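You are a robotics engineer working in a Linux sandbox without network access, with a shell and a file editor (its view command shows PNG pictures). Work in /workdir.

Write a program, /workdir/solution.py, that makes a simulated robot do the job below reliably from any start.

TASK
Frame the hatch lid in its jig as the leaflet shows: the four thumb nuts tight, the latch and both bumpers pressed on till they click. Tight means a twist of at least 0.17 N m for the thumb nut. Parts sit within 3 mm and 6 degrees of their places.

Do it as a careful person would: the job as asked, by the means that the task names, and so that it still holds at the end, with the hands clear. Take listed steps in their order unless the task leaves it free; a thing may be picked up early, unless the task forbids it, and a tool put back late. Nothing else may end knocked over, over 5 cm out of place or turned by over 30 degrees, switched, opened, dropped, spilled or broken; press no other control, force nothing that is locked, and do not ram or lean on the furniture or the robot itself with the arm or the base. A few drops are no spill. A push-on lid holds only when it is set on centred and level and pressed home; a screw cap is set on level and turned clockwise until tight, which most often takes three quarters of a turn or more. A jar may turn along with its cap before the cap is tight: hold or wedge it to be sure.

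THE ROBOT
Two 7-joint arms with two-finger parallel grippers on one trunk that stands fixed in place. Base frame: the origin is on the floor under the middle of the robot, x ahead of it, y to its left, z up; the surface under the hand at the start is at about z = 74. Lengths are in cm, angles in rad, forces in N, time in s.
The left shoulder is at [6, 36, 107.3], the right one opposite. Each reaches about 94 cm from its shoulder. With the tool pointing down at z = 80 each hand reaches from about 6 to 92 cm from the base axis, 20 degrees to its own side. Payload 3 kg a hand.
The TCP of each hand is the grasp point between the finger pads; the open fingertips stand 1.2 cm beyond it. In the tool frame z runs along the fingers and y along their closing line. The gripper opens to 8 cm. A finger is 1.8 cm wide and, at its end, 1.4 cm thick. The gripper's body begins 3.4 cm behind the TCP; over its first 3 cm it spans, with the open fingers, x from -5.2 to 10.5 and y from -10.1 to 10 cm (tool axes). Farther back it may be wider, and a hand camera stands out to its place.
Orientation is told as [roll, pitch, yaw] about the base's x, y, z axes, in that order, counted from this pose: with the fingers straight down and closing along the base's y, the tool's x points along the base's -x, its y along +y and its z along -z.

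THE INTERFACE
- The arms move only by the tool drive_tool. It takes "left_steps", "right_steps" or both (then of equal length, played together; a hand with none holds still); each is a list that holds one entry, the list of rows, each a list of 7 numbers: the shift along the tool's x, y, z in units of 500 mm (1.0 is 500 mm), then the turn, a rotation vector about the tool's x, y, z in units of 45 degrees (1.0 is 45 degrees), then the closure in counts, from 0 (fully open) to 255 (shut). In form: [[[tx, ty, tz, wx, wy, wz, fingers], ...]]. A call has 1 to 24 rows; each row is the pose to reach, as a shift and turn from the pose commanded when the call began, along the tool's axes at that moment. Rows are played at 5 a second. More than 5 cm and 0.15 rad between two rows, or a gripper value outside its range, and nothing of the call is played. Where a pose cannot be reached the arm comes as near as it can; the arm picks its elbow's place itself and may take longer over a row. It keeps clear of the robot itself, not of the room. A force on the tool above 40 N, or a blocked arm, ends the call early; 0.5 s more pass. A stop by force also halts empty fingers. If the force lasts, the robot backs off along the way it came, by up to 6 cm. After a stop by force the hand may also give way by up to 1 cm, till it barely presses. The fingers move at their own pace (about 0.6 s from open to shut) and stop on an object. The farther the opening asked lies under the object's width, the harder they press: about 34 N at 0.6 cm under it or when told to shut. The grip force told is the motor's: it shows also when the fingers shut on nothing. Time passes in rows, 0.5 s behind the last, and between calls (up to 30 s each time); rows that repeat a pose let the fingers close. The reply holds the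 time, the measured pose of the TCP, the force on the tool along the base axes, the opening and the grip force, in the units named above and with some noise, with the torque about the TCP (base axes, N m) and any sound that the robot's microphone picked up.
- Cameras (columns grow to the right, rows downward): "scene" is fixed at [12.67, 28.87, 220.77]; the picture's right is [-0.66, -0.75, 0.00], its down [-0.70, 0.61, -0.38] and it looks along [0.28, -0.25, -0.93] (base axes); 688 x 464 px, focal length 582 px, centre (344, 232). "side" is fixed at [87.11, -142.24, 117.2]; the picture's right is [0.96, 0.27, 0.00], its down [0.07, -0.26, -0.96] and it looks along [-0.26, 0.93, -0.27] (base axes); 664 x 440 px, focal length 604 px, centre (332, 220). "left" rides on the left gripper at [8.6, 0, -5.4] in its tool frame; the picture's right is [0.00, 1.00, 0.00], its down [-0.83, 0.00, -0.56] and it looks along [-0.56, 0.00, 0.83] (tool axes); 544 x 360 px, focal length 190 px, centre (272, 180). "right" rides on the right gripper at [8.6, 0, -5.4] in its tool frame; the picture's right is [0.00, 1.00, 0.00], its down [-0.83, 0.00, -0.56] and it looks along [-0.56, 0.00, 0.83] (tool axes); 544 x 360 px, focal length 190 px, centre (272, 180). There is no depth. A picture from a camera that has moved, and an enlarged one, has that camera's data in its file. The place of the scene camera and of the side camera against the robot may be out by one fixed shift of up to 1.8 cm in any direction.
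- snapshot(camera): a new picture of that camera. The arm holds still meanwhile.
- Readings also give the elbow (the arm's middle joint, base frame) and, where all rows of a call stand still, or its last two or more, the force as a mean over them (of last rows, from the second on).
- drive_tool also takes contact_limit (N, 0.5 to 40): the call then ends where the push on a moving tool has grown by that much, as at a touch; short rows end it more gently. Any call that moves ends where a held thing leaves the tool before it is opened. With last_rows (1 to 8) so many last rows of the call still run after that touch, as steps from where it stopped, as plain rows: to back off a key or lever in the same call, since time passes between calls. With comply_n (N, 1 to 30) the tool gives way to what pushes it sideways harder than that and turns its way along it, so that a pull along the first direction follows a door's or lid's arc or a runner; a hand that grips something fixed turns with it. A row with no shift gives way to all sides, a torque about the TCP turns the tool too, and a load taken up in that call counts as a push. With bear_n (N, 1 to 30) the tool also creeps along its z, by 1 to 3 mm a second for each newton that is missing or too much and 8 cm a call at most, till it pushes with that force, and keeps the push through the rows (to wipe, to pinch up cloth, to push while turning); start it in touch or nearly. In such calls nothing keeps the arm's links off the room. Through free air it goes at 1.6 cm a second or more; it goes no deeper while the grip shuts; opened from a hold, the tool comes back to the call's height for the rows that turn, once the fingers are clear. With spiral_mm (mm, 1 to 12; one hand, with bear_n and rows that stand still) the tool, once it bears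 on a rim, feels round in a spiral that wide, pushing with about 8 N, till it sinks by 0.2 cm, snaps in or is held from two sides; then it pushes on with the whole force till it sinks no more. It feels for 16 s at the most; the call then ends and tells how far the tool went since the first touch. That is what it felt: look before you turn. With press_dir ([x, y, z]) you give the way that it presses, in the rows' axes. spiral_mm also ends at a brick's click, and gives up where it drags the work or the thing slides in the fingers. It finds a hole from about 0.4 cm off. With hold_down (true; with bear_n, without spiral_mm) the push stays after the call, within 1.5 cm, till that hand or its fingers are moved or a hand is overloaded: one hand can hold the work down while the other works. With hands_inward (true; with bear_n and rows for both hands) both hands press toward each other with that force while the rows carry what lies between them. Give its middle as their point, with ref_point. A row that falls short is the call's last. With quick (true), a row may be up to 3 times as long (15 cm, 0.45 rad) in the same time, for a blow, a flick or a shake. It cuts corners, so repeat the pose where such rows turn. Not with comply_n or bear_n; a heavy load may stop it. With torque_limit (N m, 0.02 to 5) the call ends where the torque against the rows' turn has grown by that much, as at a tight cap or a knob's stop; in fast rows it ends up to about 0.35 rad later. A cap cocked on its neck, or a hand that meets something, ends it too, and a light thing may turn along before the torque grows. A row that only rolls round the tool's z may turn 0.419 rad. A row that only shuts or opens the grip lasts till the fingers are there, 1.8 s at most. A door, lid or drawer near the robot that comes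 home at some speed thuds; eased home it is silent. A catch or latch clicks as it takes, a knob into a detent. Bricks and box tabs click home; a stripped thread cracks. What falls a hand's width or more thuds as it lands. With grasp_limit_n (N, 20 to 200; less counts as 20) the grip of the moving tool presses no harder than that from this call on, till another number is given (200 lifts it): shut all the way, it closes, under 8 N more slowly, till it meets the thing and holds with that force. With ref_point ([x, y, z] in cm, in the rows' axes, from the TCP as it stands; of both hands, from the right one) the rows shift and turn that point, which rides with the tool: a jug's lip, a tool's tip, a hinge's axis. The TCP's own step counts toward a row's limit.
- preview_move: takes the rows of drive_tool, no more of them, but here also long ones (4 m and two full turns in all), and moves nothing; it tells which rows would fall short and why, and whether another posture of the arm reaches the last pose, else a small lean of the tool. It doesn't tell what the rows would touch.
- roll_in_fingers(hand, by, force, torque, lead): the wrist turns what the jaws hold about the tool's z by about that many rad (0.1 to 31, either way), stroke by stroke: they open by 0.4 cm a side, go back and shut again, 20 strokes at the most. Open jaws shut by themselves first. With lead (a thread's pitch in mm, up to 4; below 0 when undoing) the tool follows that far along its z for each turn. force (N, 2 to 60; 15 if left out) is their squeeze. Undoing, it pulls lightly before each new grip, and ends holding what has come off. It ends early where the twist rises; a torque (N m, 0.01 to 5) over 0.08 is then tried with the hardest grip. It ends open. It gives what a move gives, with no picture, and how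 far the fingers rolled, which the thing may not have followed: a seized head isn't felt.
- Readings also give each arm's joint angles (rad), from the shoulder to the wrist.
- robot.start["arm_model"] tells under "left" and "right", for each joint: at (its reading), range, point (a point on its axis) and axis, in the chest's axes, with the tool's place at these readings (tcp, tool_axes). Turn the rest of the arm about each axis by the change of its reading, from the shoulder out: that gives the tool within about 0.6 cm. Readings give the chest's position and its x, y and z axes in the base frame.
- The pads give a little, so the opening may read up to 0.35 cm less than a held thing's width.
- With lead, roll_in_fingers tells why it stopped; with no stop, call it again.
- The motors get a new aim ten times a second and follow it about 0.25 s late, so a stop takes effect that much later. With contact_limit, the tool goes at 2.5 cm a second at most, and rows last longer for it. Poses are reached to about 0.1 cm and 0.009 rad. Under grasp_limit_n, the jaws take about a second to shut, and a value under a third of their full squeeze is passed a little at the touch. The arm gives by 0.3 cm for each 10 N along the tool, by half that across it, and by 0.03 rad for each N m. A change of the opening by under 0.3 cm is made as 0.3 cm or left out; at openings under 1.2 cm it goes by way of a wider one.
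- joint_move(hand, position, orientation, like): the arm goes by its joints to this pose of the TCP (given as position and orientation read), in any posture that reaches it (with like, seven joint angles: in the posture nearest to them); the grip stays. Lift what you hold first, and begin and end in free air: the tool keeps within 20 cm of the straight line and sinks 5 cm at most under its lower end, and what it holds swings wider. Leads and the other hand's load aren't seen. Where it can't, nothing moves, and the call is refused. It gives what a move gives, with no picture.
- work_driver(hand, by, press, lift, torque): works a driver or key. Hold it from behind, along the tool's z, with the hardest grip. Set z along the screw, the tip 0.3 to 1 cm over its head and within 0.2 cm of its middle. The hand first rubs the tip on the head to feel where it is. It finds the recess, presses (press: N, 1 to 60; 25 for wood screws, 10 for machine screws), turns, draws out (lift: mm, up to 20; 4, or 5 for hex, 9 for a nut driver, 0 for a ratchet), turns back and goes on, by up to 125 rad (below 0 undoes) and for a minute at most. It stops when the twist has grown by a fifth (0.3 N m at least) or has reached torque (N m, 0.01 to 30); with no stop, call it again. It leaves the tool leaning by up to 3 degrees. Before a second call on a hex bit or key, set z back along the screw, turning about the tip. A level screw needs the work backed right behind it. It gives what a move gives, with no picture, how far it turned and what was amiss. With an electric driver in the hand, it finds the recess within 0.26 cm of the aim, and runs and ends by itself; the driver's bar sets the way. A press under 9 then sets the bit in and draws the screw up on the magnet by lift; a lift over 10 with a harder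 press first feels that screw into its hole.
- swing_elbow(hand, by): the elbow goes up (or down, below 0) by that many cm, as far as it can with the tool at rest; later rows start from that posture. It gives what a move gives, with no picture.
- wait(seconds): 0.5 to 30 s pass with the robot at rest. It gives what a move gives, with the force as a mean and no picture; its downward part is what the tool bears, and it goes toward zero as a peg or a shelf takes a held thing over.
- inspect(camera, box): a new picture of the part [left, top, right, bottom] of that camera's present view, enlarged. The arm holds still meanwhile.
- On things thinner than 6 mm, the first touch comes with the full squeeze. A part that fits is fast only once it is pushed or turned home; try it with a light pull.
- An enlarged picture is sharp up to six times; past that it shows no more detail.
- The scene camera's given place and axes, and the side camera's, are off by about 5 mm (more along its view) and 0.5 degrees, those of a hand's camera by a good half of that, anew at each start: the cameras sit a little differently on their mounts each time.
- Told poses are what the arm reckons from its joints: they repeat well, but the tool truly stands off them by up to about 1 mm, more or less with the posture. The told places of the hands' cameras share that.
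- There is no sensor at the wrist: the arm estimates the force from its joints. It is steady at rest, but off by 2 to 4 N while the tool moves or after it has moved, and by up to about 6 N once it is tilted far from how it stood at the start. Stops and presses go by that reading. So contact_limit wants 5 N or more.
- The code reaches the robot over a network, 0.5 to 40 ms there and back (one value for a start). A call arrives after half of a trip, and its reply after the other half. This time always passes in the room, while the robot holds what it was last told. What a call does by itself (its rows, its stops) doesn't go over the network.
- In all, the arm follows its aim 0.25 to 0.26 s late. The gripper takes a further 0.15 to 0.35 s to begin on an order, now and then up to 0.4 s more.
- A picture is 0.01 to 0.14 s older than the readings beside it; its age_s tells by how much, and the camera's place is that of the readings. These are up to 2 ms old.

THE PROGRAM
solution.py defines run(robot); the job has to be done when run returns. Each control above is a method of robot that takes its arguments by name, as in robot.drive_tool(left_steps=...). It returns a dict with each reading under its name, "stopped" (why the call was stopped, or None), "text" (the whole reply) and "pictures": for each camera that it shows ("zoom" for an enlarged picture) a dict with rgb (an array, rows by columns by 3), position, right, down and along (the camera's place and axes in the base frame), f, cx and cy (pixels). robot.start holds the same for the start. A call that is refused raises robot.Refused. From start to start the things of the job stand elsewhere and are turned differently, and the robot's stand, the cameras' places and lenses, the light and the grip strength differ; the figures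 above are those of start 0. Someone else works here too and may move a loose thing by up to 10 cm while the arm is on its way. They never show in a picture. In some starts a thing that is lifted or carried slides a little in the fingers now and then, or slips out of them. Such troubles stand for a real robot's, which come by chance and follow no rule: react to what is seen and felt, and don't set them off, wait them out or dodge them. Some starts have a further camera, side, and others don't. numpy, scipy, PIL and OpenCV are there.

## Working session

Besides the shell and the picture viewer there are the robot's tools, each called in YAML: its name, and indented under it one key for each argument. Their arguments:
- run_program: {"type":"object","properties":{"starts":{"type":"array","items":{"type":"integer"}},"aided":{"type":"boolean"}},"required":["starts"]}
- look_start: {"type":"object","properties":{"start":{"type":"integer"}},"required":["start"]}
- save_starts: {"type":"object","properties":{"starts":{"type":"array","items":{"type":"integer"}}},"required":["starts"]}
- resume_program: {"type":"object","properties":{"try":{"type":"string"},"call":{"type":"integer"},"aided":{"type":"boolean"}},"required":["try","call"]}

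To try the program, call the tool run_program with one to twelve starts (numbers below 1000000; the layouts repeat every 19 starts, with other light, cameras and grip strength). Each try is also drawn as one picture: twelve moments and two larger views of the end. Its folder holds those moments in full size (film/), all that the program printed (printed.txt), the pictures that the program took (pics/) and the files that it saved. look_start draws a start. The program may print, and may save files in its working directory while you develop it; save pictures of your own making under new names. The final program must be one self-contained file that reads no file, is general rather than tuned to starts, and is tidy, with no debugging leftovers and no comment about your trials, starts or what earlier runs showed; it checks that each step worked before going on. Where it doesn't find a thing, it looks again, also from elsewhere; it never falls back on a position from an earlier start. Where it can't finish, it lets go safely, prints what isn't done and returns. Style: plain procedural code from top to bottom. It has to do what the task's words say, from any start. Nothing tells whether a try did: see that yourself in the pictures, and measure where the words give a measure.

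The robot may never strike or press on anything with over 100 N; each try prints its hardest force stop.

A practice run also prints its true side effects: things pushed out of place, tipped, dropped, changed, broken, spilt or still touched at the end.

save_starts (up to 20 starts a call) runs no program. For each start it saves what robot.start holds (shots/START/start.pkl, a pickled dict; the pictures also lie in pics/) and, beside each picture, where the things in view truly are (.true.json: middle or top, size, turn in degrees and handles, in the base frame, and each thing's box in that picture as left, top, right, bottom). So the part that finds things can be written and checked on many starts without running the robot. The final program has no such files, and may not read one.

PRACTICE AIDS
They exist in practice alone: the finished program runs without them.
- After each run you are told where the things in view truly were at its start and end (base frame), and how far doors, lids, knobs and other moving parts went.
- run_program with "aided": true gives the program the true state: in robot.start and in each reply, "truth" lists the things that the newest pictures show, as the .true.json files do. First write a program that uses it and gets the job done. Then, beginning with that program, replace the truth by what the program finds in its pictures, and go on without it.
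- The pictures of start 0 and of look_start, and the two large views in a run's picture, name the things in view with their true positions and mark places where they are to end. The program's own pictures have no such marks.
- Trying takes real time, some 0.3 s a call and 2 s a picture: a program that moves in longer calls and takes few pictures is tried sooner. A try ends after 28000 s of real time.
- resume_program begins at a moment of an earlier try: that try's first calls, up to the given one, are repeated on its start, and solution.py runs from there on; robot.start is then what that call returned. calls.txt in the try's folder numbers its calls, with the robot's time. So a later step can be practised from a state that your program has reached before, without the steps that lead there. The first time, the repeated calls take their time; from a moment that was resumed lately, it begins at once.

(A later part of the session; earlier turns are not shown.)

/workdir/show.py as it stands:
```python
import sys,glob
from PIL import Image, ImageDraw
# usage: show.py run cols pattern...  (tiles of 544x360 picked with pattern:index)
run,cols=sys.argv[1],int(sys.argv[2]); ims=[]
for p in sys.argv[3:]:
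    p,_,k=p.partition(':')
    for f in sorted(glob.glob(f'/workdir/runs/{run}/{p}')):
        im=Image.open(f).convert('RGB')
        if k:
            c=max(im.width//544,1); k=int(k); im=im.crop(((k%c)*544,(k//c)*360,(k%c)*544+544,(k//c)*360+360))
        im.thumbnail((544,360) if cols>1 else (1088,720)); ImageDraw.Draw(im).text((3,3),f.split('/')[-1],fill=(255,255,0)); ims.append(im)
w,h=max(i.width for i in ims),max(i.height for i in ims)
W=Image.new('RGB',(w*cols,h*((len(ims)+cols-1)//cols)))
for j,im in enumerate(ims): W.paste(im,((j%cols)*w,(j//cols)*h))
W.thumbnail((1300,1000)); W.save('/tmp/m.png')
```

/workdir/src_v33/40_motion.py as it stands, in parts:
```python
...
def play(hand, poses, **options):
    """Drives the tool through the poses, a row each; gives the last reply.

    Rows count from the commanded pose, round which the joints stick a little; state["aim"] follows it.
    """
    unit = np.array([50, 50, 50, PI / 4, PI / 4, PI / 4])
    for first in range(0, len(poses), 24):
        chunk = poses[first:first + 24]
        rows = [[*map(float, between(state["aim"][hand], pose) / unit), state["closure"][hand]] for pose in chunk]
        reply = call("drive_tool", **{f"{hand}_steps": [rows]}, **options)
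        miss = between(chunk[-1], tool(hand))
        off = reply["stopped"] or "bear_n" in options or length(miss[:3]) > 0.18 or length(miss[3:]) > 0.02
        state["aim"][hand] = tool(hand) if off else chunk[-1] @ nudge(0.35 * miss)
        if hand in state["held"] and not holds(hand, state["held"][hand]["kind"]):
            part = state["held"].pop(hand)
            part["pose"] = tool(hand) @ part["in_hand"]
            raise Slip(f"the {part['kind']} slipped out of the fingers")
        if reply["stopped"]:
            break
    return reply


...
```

run_program:
  starts: [112,113,115,117,118,120,121,122,123,125,126,127]

```text
start 112: the program ran to its end; ended at 1352 s after 994 calls; force stops 0; side effects: none; picture: runs/033_start112/film.png
truly, at the start (base frame, cm): drilled corner bracket middle [52.1, 45.6, 74.6], turned 2.0 degrees; drilled corner bracket middle [81.9, 16.9, 74.6], turned -99.0 degrees; drilled corner bracket middle [55.3, 60.1, 74.6], turned -67.0 degrees; drilled corner bracket middle [62.8, 40.4, 74.6], turned 42.0 degrees; long frame tube middle [69.1, -4.1, 74.6], turned 9.0 degrees; short frame tube middle [50.5, 37.9, 74.6], turned -6.0 degrees; cross rib middle [81.0, -6.1, 74.6], turned 92.0 degrees; corner gusset middle [90.3, 41.1, 74.6], turned 1.0 degrees; long frame tube middle [87.1, -25.3, 74.6], turned -115.0 degrees; short frame tube middle [49.2, 23.1, 74.6], turned -73.0 degrees; cross rib middle [67.3, -12.8, 74.6], turned 29.0 degrees; corner gusset middle [73.6, 53.4, 74.6], turned -71.0 degrees; lid hinge middle [46.0, 3.1, 75.3], turned -89.0 degrees; slam latch middle [61.2, -25.9, 75.4], turned -135.0 degrees; thumb nut middle [51.8, 11.2, 74.9], turned 84.0 degrees; thumb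 nut middle [55.0, -5.5, 74.9], turned 116.0 degrees
truly, at the end (base frame, cm): drilled corner bracket middle [59.6, 4.3, 75.5], turned 0.0 degrees; drilled corner bracket middle [72.7, 4.4, 75.5], turned 90.0 degrees; drilled corner bracket middle [72.5, 25.5, 75.5], turned 180.0 degrees; drilled corner bracket middle [59.5, 25.4, 75.5], turned -90.0 degrees; long frame tube middle [74.9, 15.0, 75.5], turned 91.0 degrees; short frame tube middle [66.0, 27.8, 75.5], turned 1.0 degrees; cross rib middle [66.1, 19.4, 75.5], turned -179.0 degrees; corner gusset middle [59.7, 4.5, 76.8], turned 0.0 degrees; long frame tube middle [57.2, 14.9, 75.5], turned -90.0 degrees; short frame tube middle [66.1, 2.0, 75.5], turned -179.0 degrees; cross rib middle [66.1, 10.5, 75.5], turned 0.0 degrees; corner gusset middle [59.7, 25.3, 76.8], turned -90.0 degrees; lid hinge middle [75.2, 15.0, 77.5], turned -90.0 degrees; slam latch middle [59.3, 14.9, 76.4], turned -89.0 degrees; thumb nut middle [74.9, 27.9, 77.3], turned 150.0 degrees; thumb nut middle [57.2, 2.0, 77.3], turned 95.0 degrees
0 left

start 113: the program ran to its end; ended at 1153 s after 916 calls; force stops 0; side effects: none; picture: runs/033_start113/film.png
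truly, at the start (base frame, cm): drilled corner bracket middle [46.2, 33.5, 74.6], turned 90.0 degrees; drilled corner bracket middle [47.0, 23.6, 74.6], turned 121.0 degrees; drilled corner bracket middle [61.6, 29.6, 74.6], turned -2.0 degrees; drilled corner bracket middle [78.6, 8.7, 74.6], turned -24.0 degrees; long frame tube middle [68.4, -21.1, 74.6], turned 172.0 degrees; short frame tube middle [73.6, 30.9, 74.6], turned -134.0 degrees; cross rib middle [59.2, -16.6, 74.6], turned 178.0 degrees; corner gusset middle [62.9, 41.8, 74.6], turned -13.0 degrees; long frame tube middle [65.5, -25.1, 74.6], turned -1.0 degrees; short frame tube middle [69.0, 22.9, 74.6], turned -5.0 degrees; cross rib middle [75.0, -35.7, 74.6], turned 13.0 degrees; corner gusset middle [76.7, 48.4, 74.6], turned 170.0 degrees; lid hinge middle [43.3, -6.7, 75.3], turned -85.0 degrees; slam latch middle [59.0, -46.4, 75.4], turned 139.0 degrees; thumb nut middle [49.7, -38.1, 74.9], turned -58.0 degrees; thumb nut middle [43.1, -45.9, 74.9], turned -4.0 degrees
truly, at the end (base frame, cm): drilled corner bracket middle [54.5, -10.7, 75.5], turned 0.0 degrees; drilled corner bracket middle [67.6, 10.5, 75.5], turned 180.0 degrees; drilled corner bracket middle [54.5, 10.4, 75.5], turned -89.0 degrees; drilled corner bracket middle [67.7, -10.6, 75.5], turned 90.0 degrees; long frame tube middle [52.2, -0.1, 75.5], turned 90.0 degrees; short frame tube middle [61.1, -13.0, 75.5], turned -180.0 degrees; cross rib middle [61.1, 4.4, 75.5], turned 0.0 degrees; corner gusset middle [54.7, 10.3, 76.8], turned -90.0 degrees; long frame tube middle [70.0, -0.1, 75.5], turned 90.0 degrees; short frame tube middle [61.0, 12.8, 75.5], turned 0.0 degrees; cross rib middle [61.1, -4.6,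 75.5], turned -180.0 degrees; corner gusset middle [54.7, -10.5, 76.8], turned 0.0 degrees; lid hinge middle [70.2, -0.1, 77.5], turned -90.0 degrees; slam latch middle [54.3, -0.1, 76.4], turned -90.0 degrees; thumb nut middle [52.2, 12.8, 77.3], turned -83.0 degrees; thumb nut middle [52.2, -13.0, 77.3], turned -28.0 degrees
0 left

start 115: the program ran to its end; ended at 1213 s after 970 calls; force stops 0; side effects: none; picture: runs/033_start115/film.png
truly, at the start (base frame, cm): drilled corner bracket middle [61.5, 47.1, 74.6], turned 122.0 degrees; drilled corner bracket middle [57.7, 29.0, 74.6], turned -85.0 degrees; drilled corner bracket middle [85.9, 39.3, 74.6], turned -43.0 degrees; drilled corner bracket middle [75.9, 17.2, 74.6], turned -5.0 degrees; long frame tube middle [72.6, -21.7, 74.6], turned -169.0 degrees; short frame tube middle [42.8, 28.0, 74.6], turned -166.0 degrees; cross rib middle [61.1, -23.3, 74.6], turned 80.0 degrees; corner gusset middle [73.9, 56.9, 74.6], turned -88.0 degrees; long frame tube middle [76.9, 3.7, 74.6], turned 71.0 degrees; short frame tube middle [42.8, 50.7, 74.6], turned -178.0 degrees; cross rib middle [82.6, -32.3, 74.6], turned -124.0 degrees; corner gusset middle [74.9, 29.8, 74.6], turned 161.0 degrees; lid hinge middle [43.4, 7.4, 75.3], turned -98.0 degrees; slam latch middle [42.8, -38.6, 75.4], turned 9.0 degrees; thumb nut middle [37.4, 3.2, 74.9], turned 11.0 degrees; thumb nut middle [55.4, -26.8, 74.9], turned 59.0 degrees
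truly, at the end (base frame, cm): drilled corner bracket middle [67.6, -5.5, 75.5], turned 90.0 degrees; drilled corner bracket middle [54.5, 15.6, 75.5], turned -90.0 degrees; drilled corner bracket middle [54.6, -5.6, 75.5], turned 0.0 degrees; drilled corner bracket middle [67.6, 15.6, 75.5], turned -180.0 degrees; long frame tube middle [70.0, 5.0, 75.5], turned -90.0 degrees; short frame tube middle [61.0, 17.9, 75.5], turned 0.0 degrees; cross rib middle [61.1, 0.6, 75.5], turned 0.0 degrees; corner gusset middle [54.6, 15.4, 76.8], turned -90.0 degrees; long frame tube middle [52.1, 4.9, 75.5], turned 90.0 degrees; short frame tube middle [61.2, -7.9, 75.5], turned 0.0 degrees; cross rib middle [61.0, 9.5, 75.5], turned 0.0 degrees; corner gusset middle [54.7, -5.4, 76.8], turned 0.0 degrees; lid hinge middle [70.2, 5.1, 77.5], turned -90.0 degrees; slam latch middle [54.3, 5.0, 76.4], turned -91.0 degrees; thumb nut middle [52.1, 17.9, 77.3], turned -39.0 degrees; thumb nut middle [70.0, -7.8, 77.3], turned 6.0 degrees
0 left

start 117: the program ran to its end; ended at 1301 s after 991 calls; force stops 0; side effects: none; picture: runs/033_start117/film.png
truly, at the start (base frame, cm): drilled corner bracket middle [50.7, 30.8, 74.6], turned -78.0 degrees; drilled corner bracket middle [82.1, 33.9, 74.6], turned -133.0 degrees; drilled corner bracket middle [60.2, 40.8, 74.6], turned 88.0 degrees; drilled corner bracket middle [68.3, 47.4, 74.6], turned -3.0 degrees; long frame tube middle [64.4, -11.6, 74.6], turned 20.0 degrees; short frame tube middle [60.8, 28.4, 74.6], turned -35.0 degrees; cross rib middle [60.1, -34.1, 74.6], turned 20.0 degrees; corner gusset middle [71.0, 36.0, 74.6], turned 4.0 degrees; long frame tube middle [82.4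, 10.3, 74.6], turned 111.0 degrees; short frame tube middle [84.4, 23.3, 74.6], turned 118.0 degrees; cross rib middle [79.5, -33.3, 74.6], turned 154.0 degrees; corner gusset middle [76.6, 59.6, 74.6], turned -156.0 degrees; lid hinge middle [48.6, 11.5, 75.3], turned -79.0 degrees; slam latch middle [64.9, -24.5, 75.4], turned -47.0 degrees; thumb nut middle [69.5, -45.1, 74.9], turned 95.0 degrees; thumb nut middle [49.7, -23.4, 74.9], turned -131.0 degrees
truly, at the end (base frame, cm): drilled corner bracket middle [72.4, 20.6, 75.5], turned 180.0 degrees; drilled corner bracket middle [59.4, -0.5, 75.5], turned 0.0 degrees; drilled corner bracket middle [72.5, -0.5, 75.5], turned 90.0 degrees; drilled corner bracket middle [59.4, 20.5, 75.5], turned -90.0 degrees; long frame tube middle [74.8, 10.1, 75.5], turned 90.0 degrees; short frame tube middle [65.9, 22.9, 75.5], turned -1.0 degrees; cross rib middle [66.0, 14.6, 75.5], turned 180.0 degrees; corner gusset middle [59.5, 20.4, 76.8], turned -90.0 degrees; long frame tube middle [57.1, 10.0, 75.5], turned 90.0 degrees; short frame tube middle [66.0, -2.9, 75.5], turned -180.0 degrees; cross rib middle [66.0, 5.6, 75.5], turned 0.0 degrees; corner gusset middle [59.6, -0.3, 76.8], turned 0.0 degrees; lid hinge middle [75.1, 10.1, 77.5], turned -90.0 degrees; slam latch middle [59.2, 10.0, 76.4], turned -90.0 degrees; thumb nut middle [74.8, -2.9, 77.3], turned 136.0 degrees; thumb nut middle [74.8, 22.9, 77.3], turned -88.0 degrees
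0 left

start 118: the program ran to its end; ended at 1221 s after 951 calls; force stops 0; side effects: none; picture: runs/033_start118/film.png
truly, at the start (base frame, cm): drilled corner bracket middle [71.4, 30.7, 74.6], turned 134.0 degrees; drilled corner bracket middle [60.4, 24.2, 74.6], turned -178.0 degrees; drilled corner bracket middle [77.2, 42.1, 74.6], turned -156.0 degrees; drilled corner bracket middle [47.8, 23.0, 74.6], turned -155.0 degrees; long frame tube middle [77.3, 3.1, 74.6], turned 99.0 degrees; short frame tube middle [60.7, 31.9, 74.6], turned 25.0 degrees; cross rib middle [49.9, -24.6, 74.6], turned -51.0 degrees; corner gusset middle [59.4, 40.2, 74.6], turned -81.0 degrees; long frame tube middle [69.3, -22.5, 74.6], turned 19.0 degrees; short frame tube middle [50.8, 50.5, 74.6], turned 39.0 degrees; cross rib middle [87.4, -25.6, 74.6], turned 158.0 degrees; corner gusset middle [45.0, 35.1, 74.6], turned 20.0 degrees; lid hinge middle [45.4, -0.6, 75.3], turned -89.0 degrees; slam latch middle [78.6, -51.8, 75.4], turned 64.0 degrees; thumb nut middle [53.3, -37.5, 74.9], turned -168.0 degrees; thumb nut middle [61.8, -30.5, 74.9], turned -98.0 degrees
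truly, at the end (base frame, cm): drilled corner bracket middle [67.6, -10.5, 75.5], turned 90.0 degrees; drilled corner bracket middle [67.7, 10.6, 75.5], turned 180.0 degrees; drilled corner bracket middle [54.5, 10.6, 75.5], turned -90.0 degrees; drilled corner bracket middle [54.5, -10.4, 75.5], turned 0.0 degrees; long frame tube middle [52.2, 0.1, 75.5], turned 90.0 degrees; short frame tube middle [61.1, 13.0, 75.5], turned 0.0 degrees; cross rib middle [61.1, -4.4, 75.5], turned 180.0 degrees; corner gusset middle [54.7, 10.5, 76.8], turned -90.0 degrees; long frame tube middle [70.0, 0.0, 75.5], turned 89.0 degrees; short frame tube middle [61.1, -12.8, 75.5], turned 0.0 degrees; cross rib middle [61.1, 4.6, 75.5], turned 0.0 degrees; corner gusset middle [54.7, -10.3, 76.8], turned 0.0 degrees; lid hinge middle [70.2, 0.0, 77.5], turned -90.0 degrees; slam latch middle [54.3, 0.1, 76.4], turned -90.0 degrees; thumb nut middle [52.2, 13.0, 77.3], turned 172.0 degrees; thumb nut middle [52.1, -12.8, 77.3], turned -119.0 degrees
0 left

start 120: the program ran to its end; ended at 1176 s after 940 calls; force stops 0; side effects: none; picture: runs/033_start120/film.png
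truly, at the start (base frame, cm): drilled corner bracket middle [53.3, 30.1, 74.6], turned 3.0 degrees; drilled corner bracket middle [37.0, 39.0, 74.6], turned -7.0 degrees; drilled corner bracket middle [75.1, 38.2, 74.6], turned 66.0 degrees; drilled corner bracket middle [63.3, 34.4, 74.6], turned -30.0 degrees; long frame tube middle [64.7, 2.0, 74.6], turned 81.0 degrees; short frame tube middle [32.6, 29.3, 74.6], turned 162.0 degrees; cross rib middle [38.3, -42.3, 74.6], turned 36.0 degrees; corner gusset middle [39.1, 57.5, 74.6], turned 101.0 degrees; long frame tube middle [63.9, -18.2, 74.6], turned 144.0 degrees; short frame tube middle [31.0, 16.9, 74.6], turned -130.0 degrees; cross rib middle [55.1, -29.9, 74.6], turned -3.0 degrees; corner gusset middle [54.2, 46.4, 74.6], turned 153.0 degrees; lid hinge middle [32.9, -8.5, 75.3], turned 103.0 degrees; slam latch middle [50.9, -35.8, 75.4], turned -110.0 degrees; thumb nut middle [36.5, -32.6, 74.9], turned 12.0 degrees; thumb nut middle [47.5, -13.6, 74.9], turned -4.0 degrees
truly, at the end (base frame, cm): drilled corner bracket middle [44.4, 15.5, 75.5], turned -89.0 degrees; drilled corner bracket middle [57.5, -5.5, 75.5], turned 90.0 degrees; drilled corner bracket middle [44.5, -5.6, 75.5], turned 0.0 degrees; drilled corner bracket middle [57.4, 15.5, 75.5], turned -180.0 degrees; long frame tube middle [59.9, 5.1, 75.5], turned 90.0 degrees; short frame tube middle [51.0, -7.9, 75.5], turned 0.0 degrees; cross rib middle [50.9, 9.5, 75.5], turned 0.0 degrees; corner gusset middle [44.6, -5.4, 76.8], turned 0.0 degrees; long frame tube middle [42.0, 5.0, 75.5], turned 90.0 degrees; short frame tube middle [51.0, 17.9, 75.5], turned 1.0 degrees; cross rib middle [51.0, 0.5, 75.5], turned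 -180.0 degrees; corner gusset middle [44.6, 15.4, 76.8], turned -90.0 degrees; lid hinge middle [60.1, 5.1, 77.5], turned -90.0 degrees; slam latch middle [44.2, 4.9, 76.4], turned -90.0 degrees; thumb nut middle [59.8, 17.9, 77.3], turned 45.0 degrees; thumb nut middle [42.1, -8.0, 77.3], turned 40.0 degrees
0 left

start 121: the program ran to its end; ended at 1300 s after 1003 calls; force stops 0; side effects: none; picture: runs/033_start121/film.png
truly, at the start (base frame, cm): drilled corner bracket middle [74.2, 26.6, 74.6], turned 41.0 degrees; drilled corner bracket middle [65.6, 54.0, 74.6], turned -60.0 degrees; drilled corner bracket middle [83.8, 21.0, 74.6], turned -13.0 degrees; drilled corner bracket middle [80.9, 43.5, 74.6], turned -57.0 degrees; long frame tube middle [72.7, -21.9, 74.6], turned -5.0 degrees; short frame tube middle [83.8, 8.0, 74.6], turned 79.0 degrees; cross rib middle [87.0, -39.9, 74.6], turned 61.0 degrees; corner gusset middle [60.6, 33.7, 74.6], turned 147.0 degrees; long frame tube middle [74.9, -27.9, 74.6], turned -173.0 degrees; short frame tube middle [49.4, 24.8, 74.6], turned 2.0 degrees; cross rib middle [58.7, -40.0, 74.6], turned -79.0 degrees; corner gusset middle [49.7, 39.5, 74.6], turned -77.0 degrees; lid hinge middle [47.7, 4.4, 75.3], turned 90.0 degrees; slam latch middle [77.9, -35.5, 75.4], turned 169.0 degrees; thumb nut middle [65.0, -33.7, 74.9], turned -92.0 degrees; thumb nut middle [46.9, -34.1, 74.9], turned -102.0 degrees
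truly, at the end (base frame, cm): drilled corner bracket middle [72.6, 10.5, 75.5], turned -180.0 degrees; drilled corner bracket middle [59.5, -10.5, 75.5], turned 0.0 degrees; drilled corner bracket middle [72.5, -10.6, 75.5], turned 90.0 degrees; drilled corner bracket middle [59.5, 10.6, 75.5], turned -90.0 degrees; long frame tube middle [74.9, 0.0, 75.5], turned -90.0 degrees; short frame tube middle [66.0, -12.8, 75.5], turned 180.0 degrees; cross rib middle [66.1, 4.5, 75.5], turned 0.0 degrees; corner gusset middle [59.6, -10.4, 76.8], turned 0.0 degrees; long frame tube middle [57.2, 0.0, 75.5], turned -90.0 degrees; short frame tube middle [66.1, 12.9, 75.5], turned -180.0 degrees; cross rib middle [66.1, -4.5, 75.5], turned 179.0 degrees; corner gusset middle [59.7, 10.5, 76.8], turned -90.0 degrees; lid hinge middle [75.2, 0.0, 77.5], turned -90.0 degrees; slam latch middle [59.3, 0.1, 76.4], turned -90.0 degrees; thumb nut middle [57.2, 13.0, 77.3], turned -123.0 degrees; thumb nut middle [75.0, 12.9, 77.3], turned -86.0 degrees
0 left

start 122: the program ran to its end; ended at 1068 s after 879 calls; force stops 0; side effects: none; picture: runs/033_start122/film.png
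truly, at the start (base frame, cm): drilled corner bracket middle [41.6, 33.0, 74.6], turned 66.0 degrees; drilled corner bracket middle [65.0, 28.4, 74.6], turned 28.0 degrees; drilled corner bracket middle [66.4, 49.1, 74.6], turned -11.0 degrees; drilled corner bracket middle [61.1, 1.3, 74.6], turned 179.0 degrees; long frame tube middle [63.0, -12.0, 74.6], turned 85.0 degrees; short frame tube middle [28.8, 31.3, 74.6], turned 150.0 degrees; cross rib middle [27.4, -20.2, 74.6], turned -117.0 degrees; corner gusset middle [35.4, 48.4, 74.6], turned -105.0 degrees; long frame tube middle [48.9, -22.2, 74.6], turned -1.0 degrees; short frame tube middle [53.2, 24.7, 74.6], turned -48.0 degrees; cross rib middle [52.1, -34.5, 74.6], turned -14.0 degrees; corner gusset middle [51.6, 35.2, 74.6], turned -68.0 degrees; lid hinge middle [29.1, 10.1, 75.3], turned -91.0 degrees; slam latch middle [60.2, -48.9, 75.4], turned -28.0 degrees; thumb nut middle [37.3, -50.8, 74.9], turned 45.0 degrees; thumb nut middle [37.8, -39.8, 74.9], turned -2.0 degrees
truly, at the end (base frame, cm): drilled corner bracket middle [39.6, 10.4, 75.5], turned -89.0 degrees; drilled corner bracket middle [52.6, -10.6, 75.5], turned 90.0 degrees; drilled corner bracket middle [52.7, 10.4, 75.5], turned -180.0 degrees; drilled corner bracket middle [39.6, -10.6, 75.5], turned 0.0 degrees; long frame tube middle [37.2, -0.1, 75.5], turned 90.0 degrees; short frame tube middle [46.1, -13.0, 75.5], turned 0.0 degrees; cross rib middle [46.1, 4.4, 75.5], turned -180.0 degrees; corner gusset middle [39.7, -10.5, 76.8], turned 0.0 degrees; long frame tube middle [55.0, -0.1, 75.5], turned -90.0 degrees; short frame tube middle [46.1, 12.8, 75.5], turned 0.0 degrees; cross rib middle [46.1, -4.6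, 75.5], turned -180.0 degrees; corner gusset middle [39.7, 10.3, 76.8], turned -89.0 degrees; lid hinge middle [55.2, -0.1, 77.5], turned -90.0 degrees; slam latch middle [39.3, -0.1, 76.4], turned -90.0 degrees; thumb nut middle [37.2, -13.0, 77.3], turned 135.0 degrees; thumb nut middle [37.2, 12.8, 77.3], turned -2.0 degrees
0 left

start 123: the program ran to its end; ended at 1146 s after 918 calls; force stops 0; side effects: none; picture: runs/033_start123/film.png
truly, at the start (base frame, cm): drilled corner bracket middle [83.7, 28.1, 74.6], turned 49.0 degrees; drilled corner bracket middle [83.3, 48.1, 74.6], turned 167.0 degrees; drilled corner bracket middle [84.7, 11.4, 74.6], turned -80.0 degrees; drilled corner bracket middle [88.0, 37.5, 74.6], turned -93.0 degrees; long frame tube middle [63.6, -10.8, 74.6], turned -3.0 degrees; short frame tube middle [56.4, 42.0, 74.6], turned 21.0 degrees; cross rib middle [74.1, -14.7, 74.6], turned 178.0 degrees; corner gusset middle [67.9, 56.7, 74.6], turned -13.0 degrees; long frame tube middle [57.2, -21.4, 74.6], turned -120.0 degrees; short frame tube middle [53.3, 31.4, 74.6], turned 179.0 degrees; cross rib middle [85.9, -23.6, 74.6], turned -17.0 degrees; corner gusset middle [68.3, 36.2, 74.6], turned -27.0 degrees; lid hinge middle [46.1, 26.0, 75.3], turned 88.0 degrees; slam latch middle [83.8, -9.4, 75.4], turned 69.0 degrees; thumb nut middle [71.6, -36.2, 74.9], turned -122.0 degrees; thumb nut middle [55.9, -40.2, 74.9], turned -104.0 degrees
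truly, at the end (base frame, cm): drilled corner bracket middle [59.6, 20.5, 75.5], turned -90.0 degrees; drilled corner bracket middle [59.6, -0.5, 75.5], turned 0.0 degrees; drilled corner bracket middle [72.7, 20.5, 75.5], turned -180.0 degrees; drilled corner bracket middle [72.6, -0.5, 75.5], turned 90.0 degrees; long frame tube middle [74.9, 10.0, 75.5], turned -90.0 degrees; short frame tube middle [66.1, -2.9, 75.5], turned 0.0 degrees; cross rib middle [66.1, 5.5, 75.5], turned 0.0 degrees; corner gusset middle [59.7, -0.5, 76.8], turned 0.0 degrees; long frame tube middle [57.2, 10.0, 75.5], turned -90.0 degrees; short frame tube middle [66.2, 22.9, 75.5], turned 180.0 degrees; cross rib middle [66.1, 14.4, 75.5], turned 0.0 degrees; corner gusset middle [59.8, 20.4, 76.8], turned -90.0 degrees; lid hinge middle [75.2, 10.0, 77.5], turned -90.0 degrees; slam latch middle [59.3, 10.0, 76.4], turned -90.0 degrees; thumb nut middle [75.0, -2.9, 77.3], turned 5.0 degrees; thumb nut middle [57.2, -2.9, 77.3], turned -131.0 degrees
0 left

start 125: the program ran to its end; ended at 1143 s after 922 calls; force stops 0; side effects: none; picture: runs/033_start125/film.png
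truly, at the start (base frame, cm): drilled corner bracket middle [74.8, 47.1, 74.6], turned 5.0 degrees; drilled corner bracket middle [43.4, 54.6, 74.6], turned 85.0 degrees; drilled corner bracket middle [54.0, 28.2, 74.6], turned -107.0 degrees; drilled corner bracket middle [35.1, 32.0, 74.6], turned 119.0 degrees; long frame tube middle [70.0, 1.9, 74.6], turned -73.0 degrees; short frame tube middle [69.1, 27.8, 74.6], turned -3.0 degrees; cross rib middle [68.0, -26.1, 74.6], turned 3.0 degrees; corner gusset middle [39.4, 42.4, 74.6], turned -65.0 degrees; long frame tube middle [31.5, -25.2, 74.6], turned 92.0 degrees; short frame tube middle [44.5, 31.7, 74.6], turned 61.0 degrees; cross rib middle [45.6, -25.1, 74.6], turned 120.0 degrees; corner gusset middle [57.0, 40.6, 74.6], turned -9.0 degrees; lid hinge middle [35.0, 11.7, 75.3], turned -83.0 degrees; slam latch middle [72.8, -37.7, 75.4], turned 108.0 degrees; thumb nut middle [38.8, -46.0, 74.9], turned -61.0 degrees; thumb nut middle [34.6, -36.0, 74.9], turned 42.0 degrees
truly, at the end (base frame, cm): drilled corner bracket middle [44.4, -5.4, 75.5], turned 0.0 degrees; drilled corner bracket middle [44.4, 15.6, 75.5], turned -90.0 degrees; drilled corner bracket middle [57.5, 15.6, 75.5], turned 180.0 degrees; drilled corner bracket middle [57.5, -5.5, 75.5], turned 90.0 degrees; long frame tube middle [42.0, 5.1, 75.5], turned -90.0 degrees; short frame tube middle [50.9, 18.0, 75.5], turned 0.0 degrees; cross rib middle [50.9, 9.6, 75.5], turned 0.0 degrees; corner gusset middle [44.6, 15.5, 76.8], turned -90.0 degrees; long frame tube middle [59.9, 5.0, 75.5], turned 90.0 degrees; short frame tube middle [50.9, -7.8, 75.5], turned 0.0 degrees; cross rib middle [50.9, 0.6, 75.5], turned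 179.0 degrees; corner gusset middle [44.5, -5.2, 76.8], turned 0.0 degrees; lid hinge middle [60.1, 5.1, 77.5], turned -90.0 degrees; slam latch middle [44.2, 5.1, 76.4], turned -90.0 degrees; thumb nut middle [59.8, -7.9, 77.3], turned 68.0 degrees; thumb nut middle [59.9, 17.9, 77.3], turned 12.0 degrees
0 left

start 126: the program ran to its end; ended at 1619 s after 1154 calls; force stops 0; side effects: none; picture: runs/033_start126/film.png
truly, at the start (base frame, cm): drilled corner bracket middle [69.5, 50.0, 74.6], turned 168.0 degrees; drilled corner bracket middle [86.3, 42.0, 74.6], turned -49.0 degrees; drilled corner bracket middle [73.0, 38.5, 74.6], turned 131.0 degrees; drilled corner bracket middle [76.0, 63.5, 74.6], turned 45.0 degrees; long frame tube middle [80.7, 24.4, 74.6], turned -98.0 degrees; short frame tube middle [46.9, 45.5, 74.6], turned -178.0 degrees; cross rib middle [79.5, -13.8, 74.6], turned 92.0 degrees; corner gusset middle [52.6, 37.5, 74.6], turned -83.0 degrees; long frame tube middle [71.5, -13.7, 74.6], turned -93.0 degrees; short frame tube middle [67.8, 65.2, 74.6], turned 104.0 degrees; cross rib middle [71.2, -1.7, 74.6], turned -178.0 degrees; corner gusset middle [51.9, 57.3, 74.6], turned 139.0 degrees; lid hinge middle [50.3, 2.3, 75.3], turned -97.0 degrees; slam latch middle [78.2, -29.4, 75.4], turned 98.0 degrees; thumb nut middle [51.9, 21.7, 74.9], turned 15.0 degrees; thumb nut middle [62.7, -14.4, 74.9], turned -3.0 degrees
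truly, at the end (base frame, cm): drilled corner bracket middle [72.5, 25.5, 75.5], turned 180.0 degrees; drilled corner bracket middle [72.4, 4.4, 75.5], turned 90.0 degrees; drilled corner bracket middle [59.5, 25.5, 75.5], turned -91.0 degrees; drilled corner bracket middle [59.4, 4.5, 75.5], turned 0.0 degrees; long frame tube middle [74.9, 15.0, 75.5], turned -90.0 degrees; short frame tube middle [66.0, 27.9, 75.5], turned -180.0 degrees; cross rib middle [66.0, 10.5, 75.5], turned 0.0 degrees; corner gusset middle [59.6, 4.7, 76.8], turned 0.0 degrees; long frame tube middle [57.1, 15.1, 75.5], turned -90.0 degrees; short frame tube middle [65.9, 2.1, 75.5], turned 180.0 degrees; cross rib middle [66.0, 19.5, 75.5], turned 180.0 degrees; corner gusset middle [59.6, 25.4, 76.8], turned -90.0 degrees; lid hinge middle [75.1, 15.0, 77.5], turned -90.0 degrees; slam latch middle [59.2, 15.0, 76.4], turned -90.0 degrees; thumb nut middle [57.2, 27.9, 77.3], turned -34.0 degrees; thumb nut middle [75.0, 27.8, 77.3], turned -31.0 degrees
0 left

start 127: the program ran to its end; ended at 1194 s after 925 calls; force stops 0; side effects: none; picture: runs/033_start127/film.png
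truly, at the start (base frame, cm): drilled corner bracket middle [76.2, 32.6, 74.6], turned 105.0 degrees; drilled corner bracket middle [71.6, 20.7, 74.6], turned 15.0 degrees; drilled corner bracket middle [53.0, 35.7, 74.6], turned 41.0 degrees; drilled corner bracket middle [87.3, -4.7, 74.6], turned -88.0 degrees; long frame tube middle [61.3, -17.7, 74.6], turned -169.0 degrees; short frame tube middle [89.2, 16.7, 74.6], turned -72.0 degrees; cross rib middle [83.7, -25.4, 74.6], turned 28.0 degrees; corner gusset middle [75.0, 50.1, 74.6], turned 91.0 degrees; long frame tube middle [88.4, -38.9, 74.6], turned -78.0 degrees; short frame tube middle [57.9, 46.3, 74.6], turned -152.0 degrees; cross rib middle [59.6, -34.0, 74.6], turned -153.0 degrees; corner gusset middle [86.1, 41.4, 74.6], turned -152.0 degrees; lid hinge middle [49.8, -9.8, 75.3], turned 86.0 degrees; slam latch middle [80.0, -51.3, 75.4], turned -42.0 degrees; thumb nut middle [57.3, -11.2, 74.9], turned -31.0 degrees; thumb nut middle [66.0, -23.9, 74.9], turned -137.0 degrees
truly, at the end (base frame, cm): drilled corner bracket middle [64.6, -10.5, 75.5], turned 0.0 degrees; drilled corner bracket middle [64.5, 10.6, 75.5], turned -90.0 degrees; drilled corner bracket middle [77.7, 10.6, 75.5], turned -180.0 degrees; drilled corner bracket middle [77.7, -10.4, 75.5], turned 90.0 degrees; long frame tube middle [62.3, 0.0, 75.5], turned -90.0 degrees; short frame tube middle [71.2, -12.8, 75.5], turned 1.0 degrees; cross rib middle [71.1, 4.6, 75.5], turned 0.0 degrees; corner gusset middle [64.7, 10.5, 76.8], turned -90.0 degrees; long frame tube middle [80.0, 0.1, 75.5], turned 89.0 degrees; short frame tube middle [71.1, 12.9, 75.5], turned 0.0 degrees; cross rib middle [71.2, -4.4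, 75.5], turned 180.0 degrees; corner gusset middle [64.8, -10.4, 76.8], turned 0.0 degrees; lid hinge middle [80.2, 0.1, 77.5], turned -90.0 degrees; slam latch middle [64.3, 0.1, 76.4], turned -90.0 degrees; thumb nut middle [62.2, 13.0, 77.3], turned 72.0 degrees; thumb nut middle [80.0, -12.8, 77.3], turned -13.0 degrees
0 left
```

```bash
cd /workdir && ls && for d in runs/033*; do echo "$d: $(grep -E 'PRINT|plan_' $d/log.txt | grep -v -E 'fitted|surveyed|framed' | sed 's/PRINT //; s/ [0-9]*s\]/]/; s/hunt \([a-z ]*\)\[.*\] /H \1/; s/PLAN plan_\([a-z]*\) \([a-z]*\).*/P:\1 \2/; s/ slipped out of the fingers/ SLIP/' | tr '\n' '|' | cut -c1-420)"; done
```

```text
__pycache__
build.sh
cal0.pkl
cal1.pkl
ep.sh
exp
g0.py
g1.py
g2.py
g3.py
g4.py
g5.py
g6.py
gu.sh
lg.sh
lib0.py
lidfree.pkl
lookat.py
mont.py
off.py
pics
runs
shots
show.py
solution.py
src
src_v17
src_v21
src_v22
src_v23
src_v28
src_v32
src_v33
start0
sub.py
t_a.py
t_b.py
t_bump.py
t_cal.py
t_det.py
t_drag.py
t_elb.py
t_h2.py
t_held.py
t_hunt.py
t_id.py
t_leaf.py
t_nut.py
t_plan.py
t_rake.py
t_rel.py
t_stat.py
t_true.py
t_x.py
tl.sh
runs/033_start112: [153] the bracket SLIP|[170] H bracket 0.59|[575] the nut SLIP|[592] H nut 0.63|[592] P:righting nut|[620] H nut 0.72|[620] P:righting nut|[646] H nut 0.71|[646] P:righting nut|[673] H nut 0.71|
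runs/033_start113: [204] the short tube is not where it was|[222] H short tube 0.95|[408] the hinge was not seen in its seat|[425] H hinge 0.7|
runs/033_start115: [432] the hinge did not go on its pins|[453] H hinge 0.97|
runs/033_start117: [178] the short tube SLIP|[196] H short tube 1.02|[196] new [('long tube', [51.0, 13.0])]|[335] the rib SLIP|[352] H rib 0.61|[352] gone [('latch', [66.0, -24.0])]|[424] the hinge was not seen in its seat|[441] H hinge 0.63|[514] the gusset SLIP|[531] H gusset 1.02|[909] H latch 0.79|
runs/033_start118: [173] the short tube is not where it was|[191] H short tube 0.87|[423] the hinge was not seen in its seat|[440] H hinge 0.66|[478] the gusset SLIP|[495] H gusset 1.02|
runs/033_start120: [331] the rib SLIP|[348] H rib 1.09|[444] the gusset SLIP|[461] H gusset 1.06|[892] the bumper SLIP|[910] H bumper 0.77|
runs/033_start121: [202] the short tube is not where it was|[220] H short tube 1.0|[930] the bumper SLIP|[947] H bumper 0.89|[947] P:righting bumper|[974] H bumper 0.91|
runs/033_start122: 
runs/033_start123: 
runs/033_start125: [148] the bracket SLIP|[167] H bracket 0.72|
runs/033_start126: [159] the bracket SLIP|[176] H bracket 0.56|[208] the short tube SLIP|[225] H short tube 0.9|[225] aside|[225] P:roll short|[228] the short tube is not where it was|[245] H short tube 0.67|[245] aside|[245] P:roll short|[268] H short tube 0.97|[465] the hinge was not seen in its seat|[482] H hinge 0.49|[498] H hinge 0.45|[513] H hinge 0.53|[513] P:righting hinge|[516] the fingers met something at the hinge|[533] H hi
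runs/033_start127: 
```

```bash
cd /workdir && cat build.sh && wc -l src/* && python3 show.py '033*' 4 'film/11*'
```

```text
#!/bin/bash
# usage: build.sh [extra files appended after src]
cd /workdir; cat src/*.py "$@" > solution.py; python3 -m py_compile solution.py
   69 src/10_head.py
   60 src/20_build.py
  177 src/25_shapes.py
  141 src/30_fit.py
  200 src/40_motion.py
  167 src/50_map.py
  131 src/55_room.py
  119 src/60_survey.py
  212 src/65_hunt.py
  230 src/70_plan.py
  262 src/80_handle.py
  164 src/90_job.py
 1932 total
```

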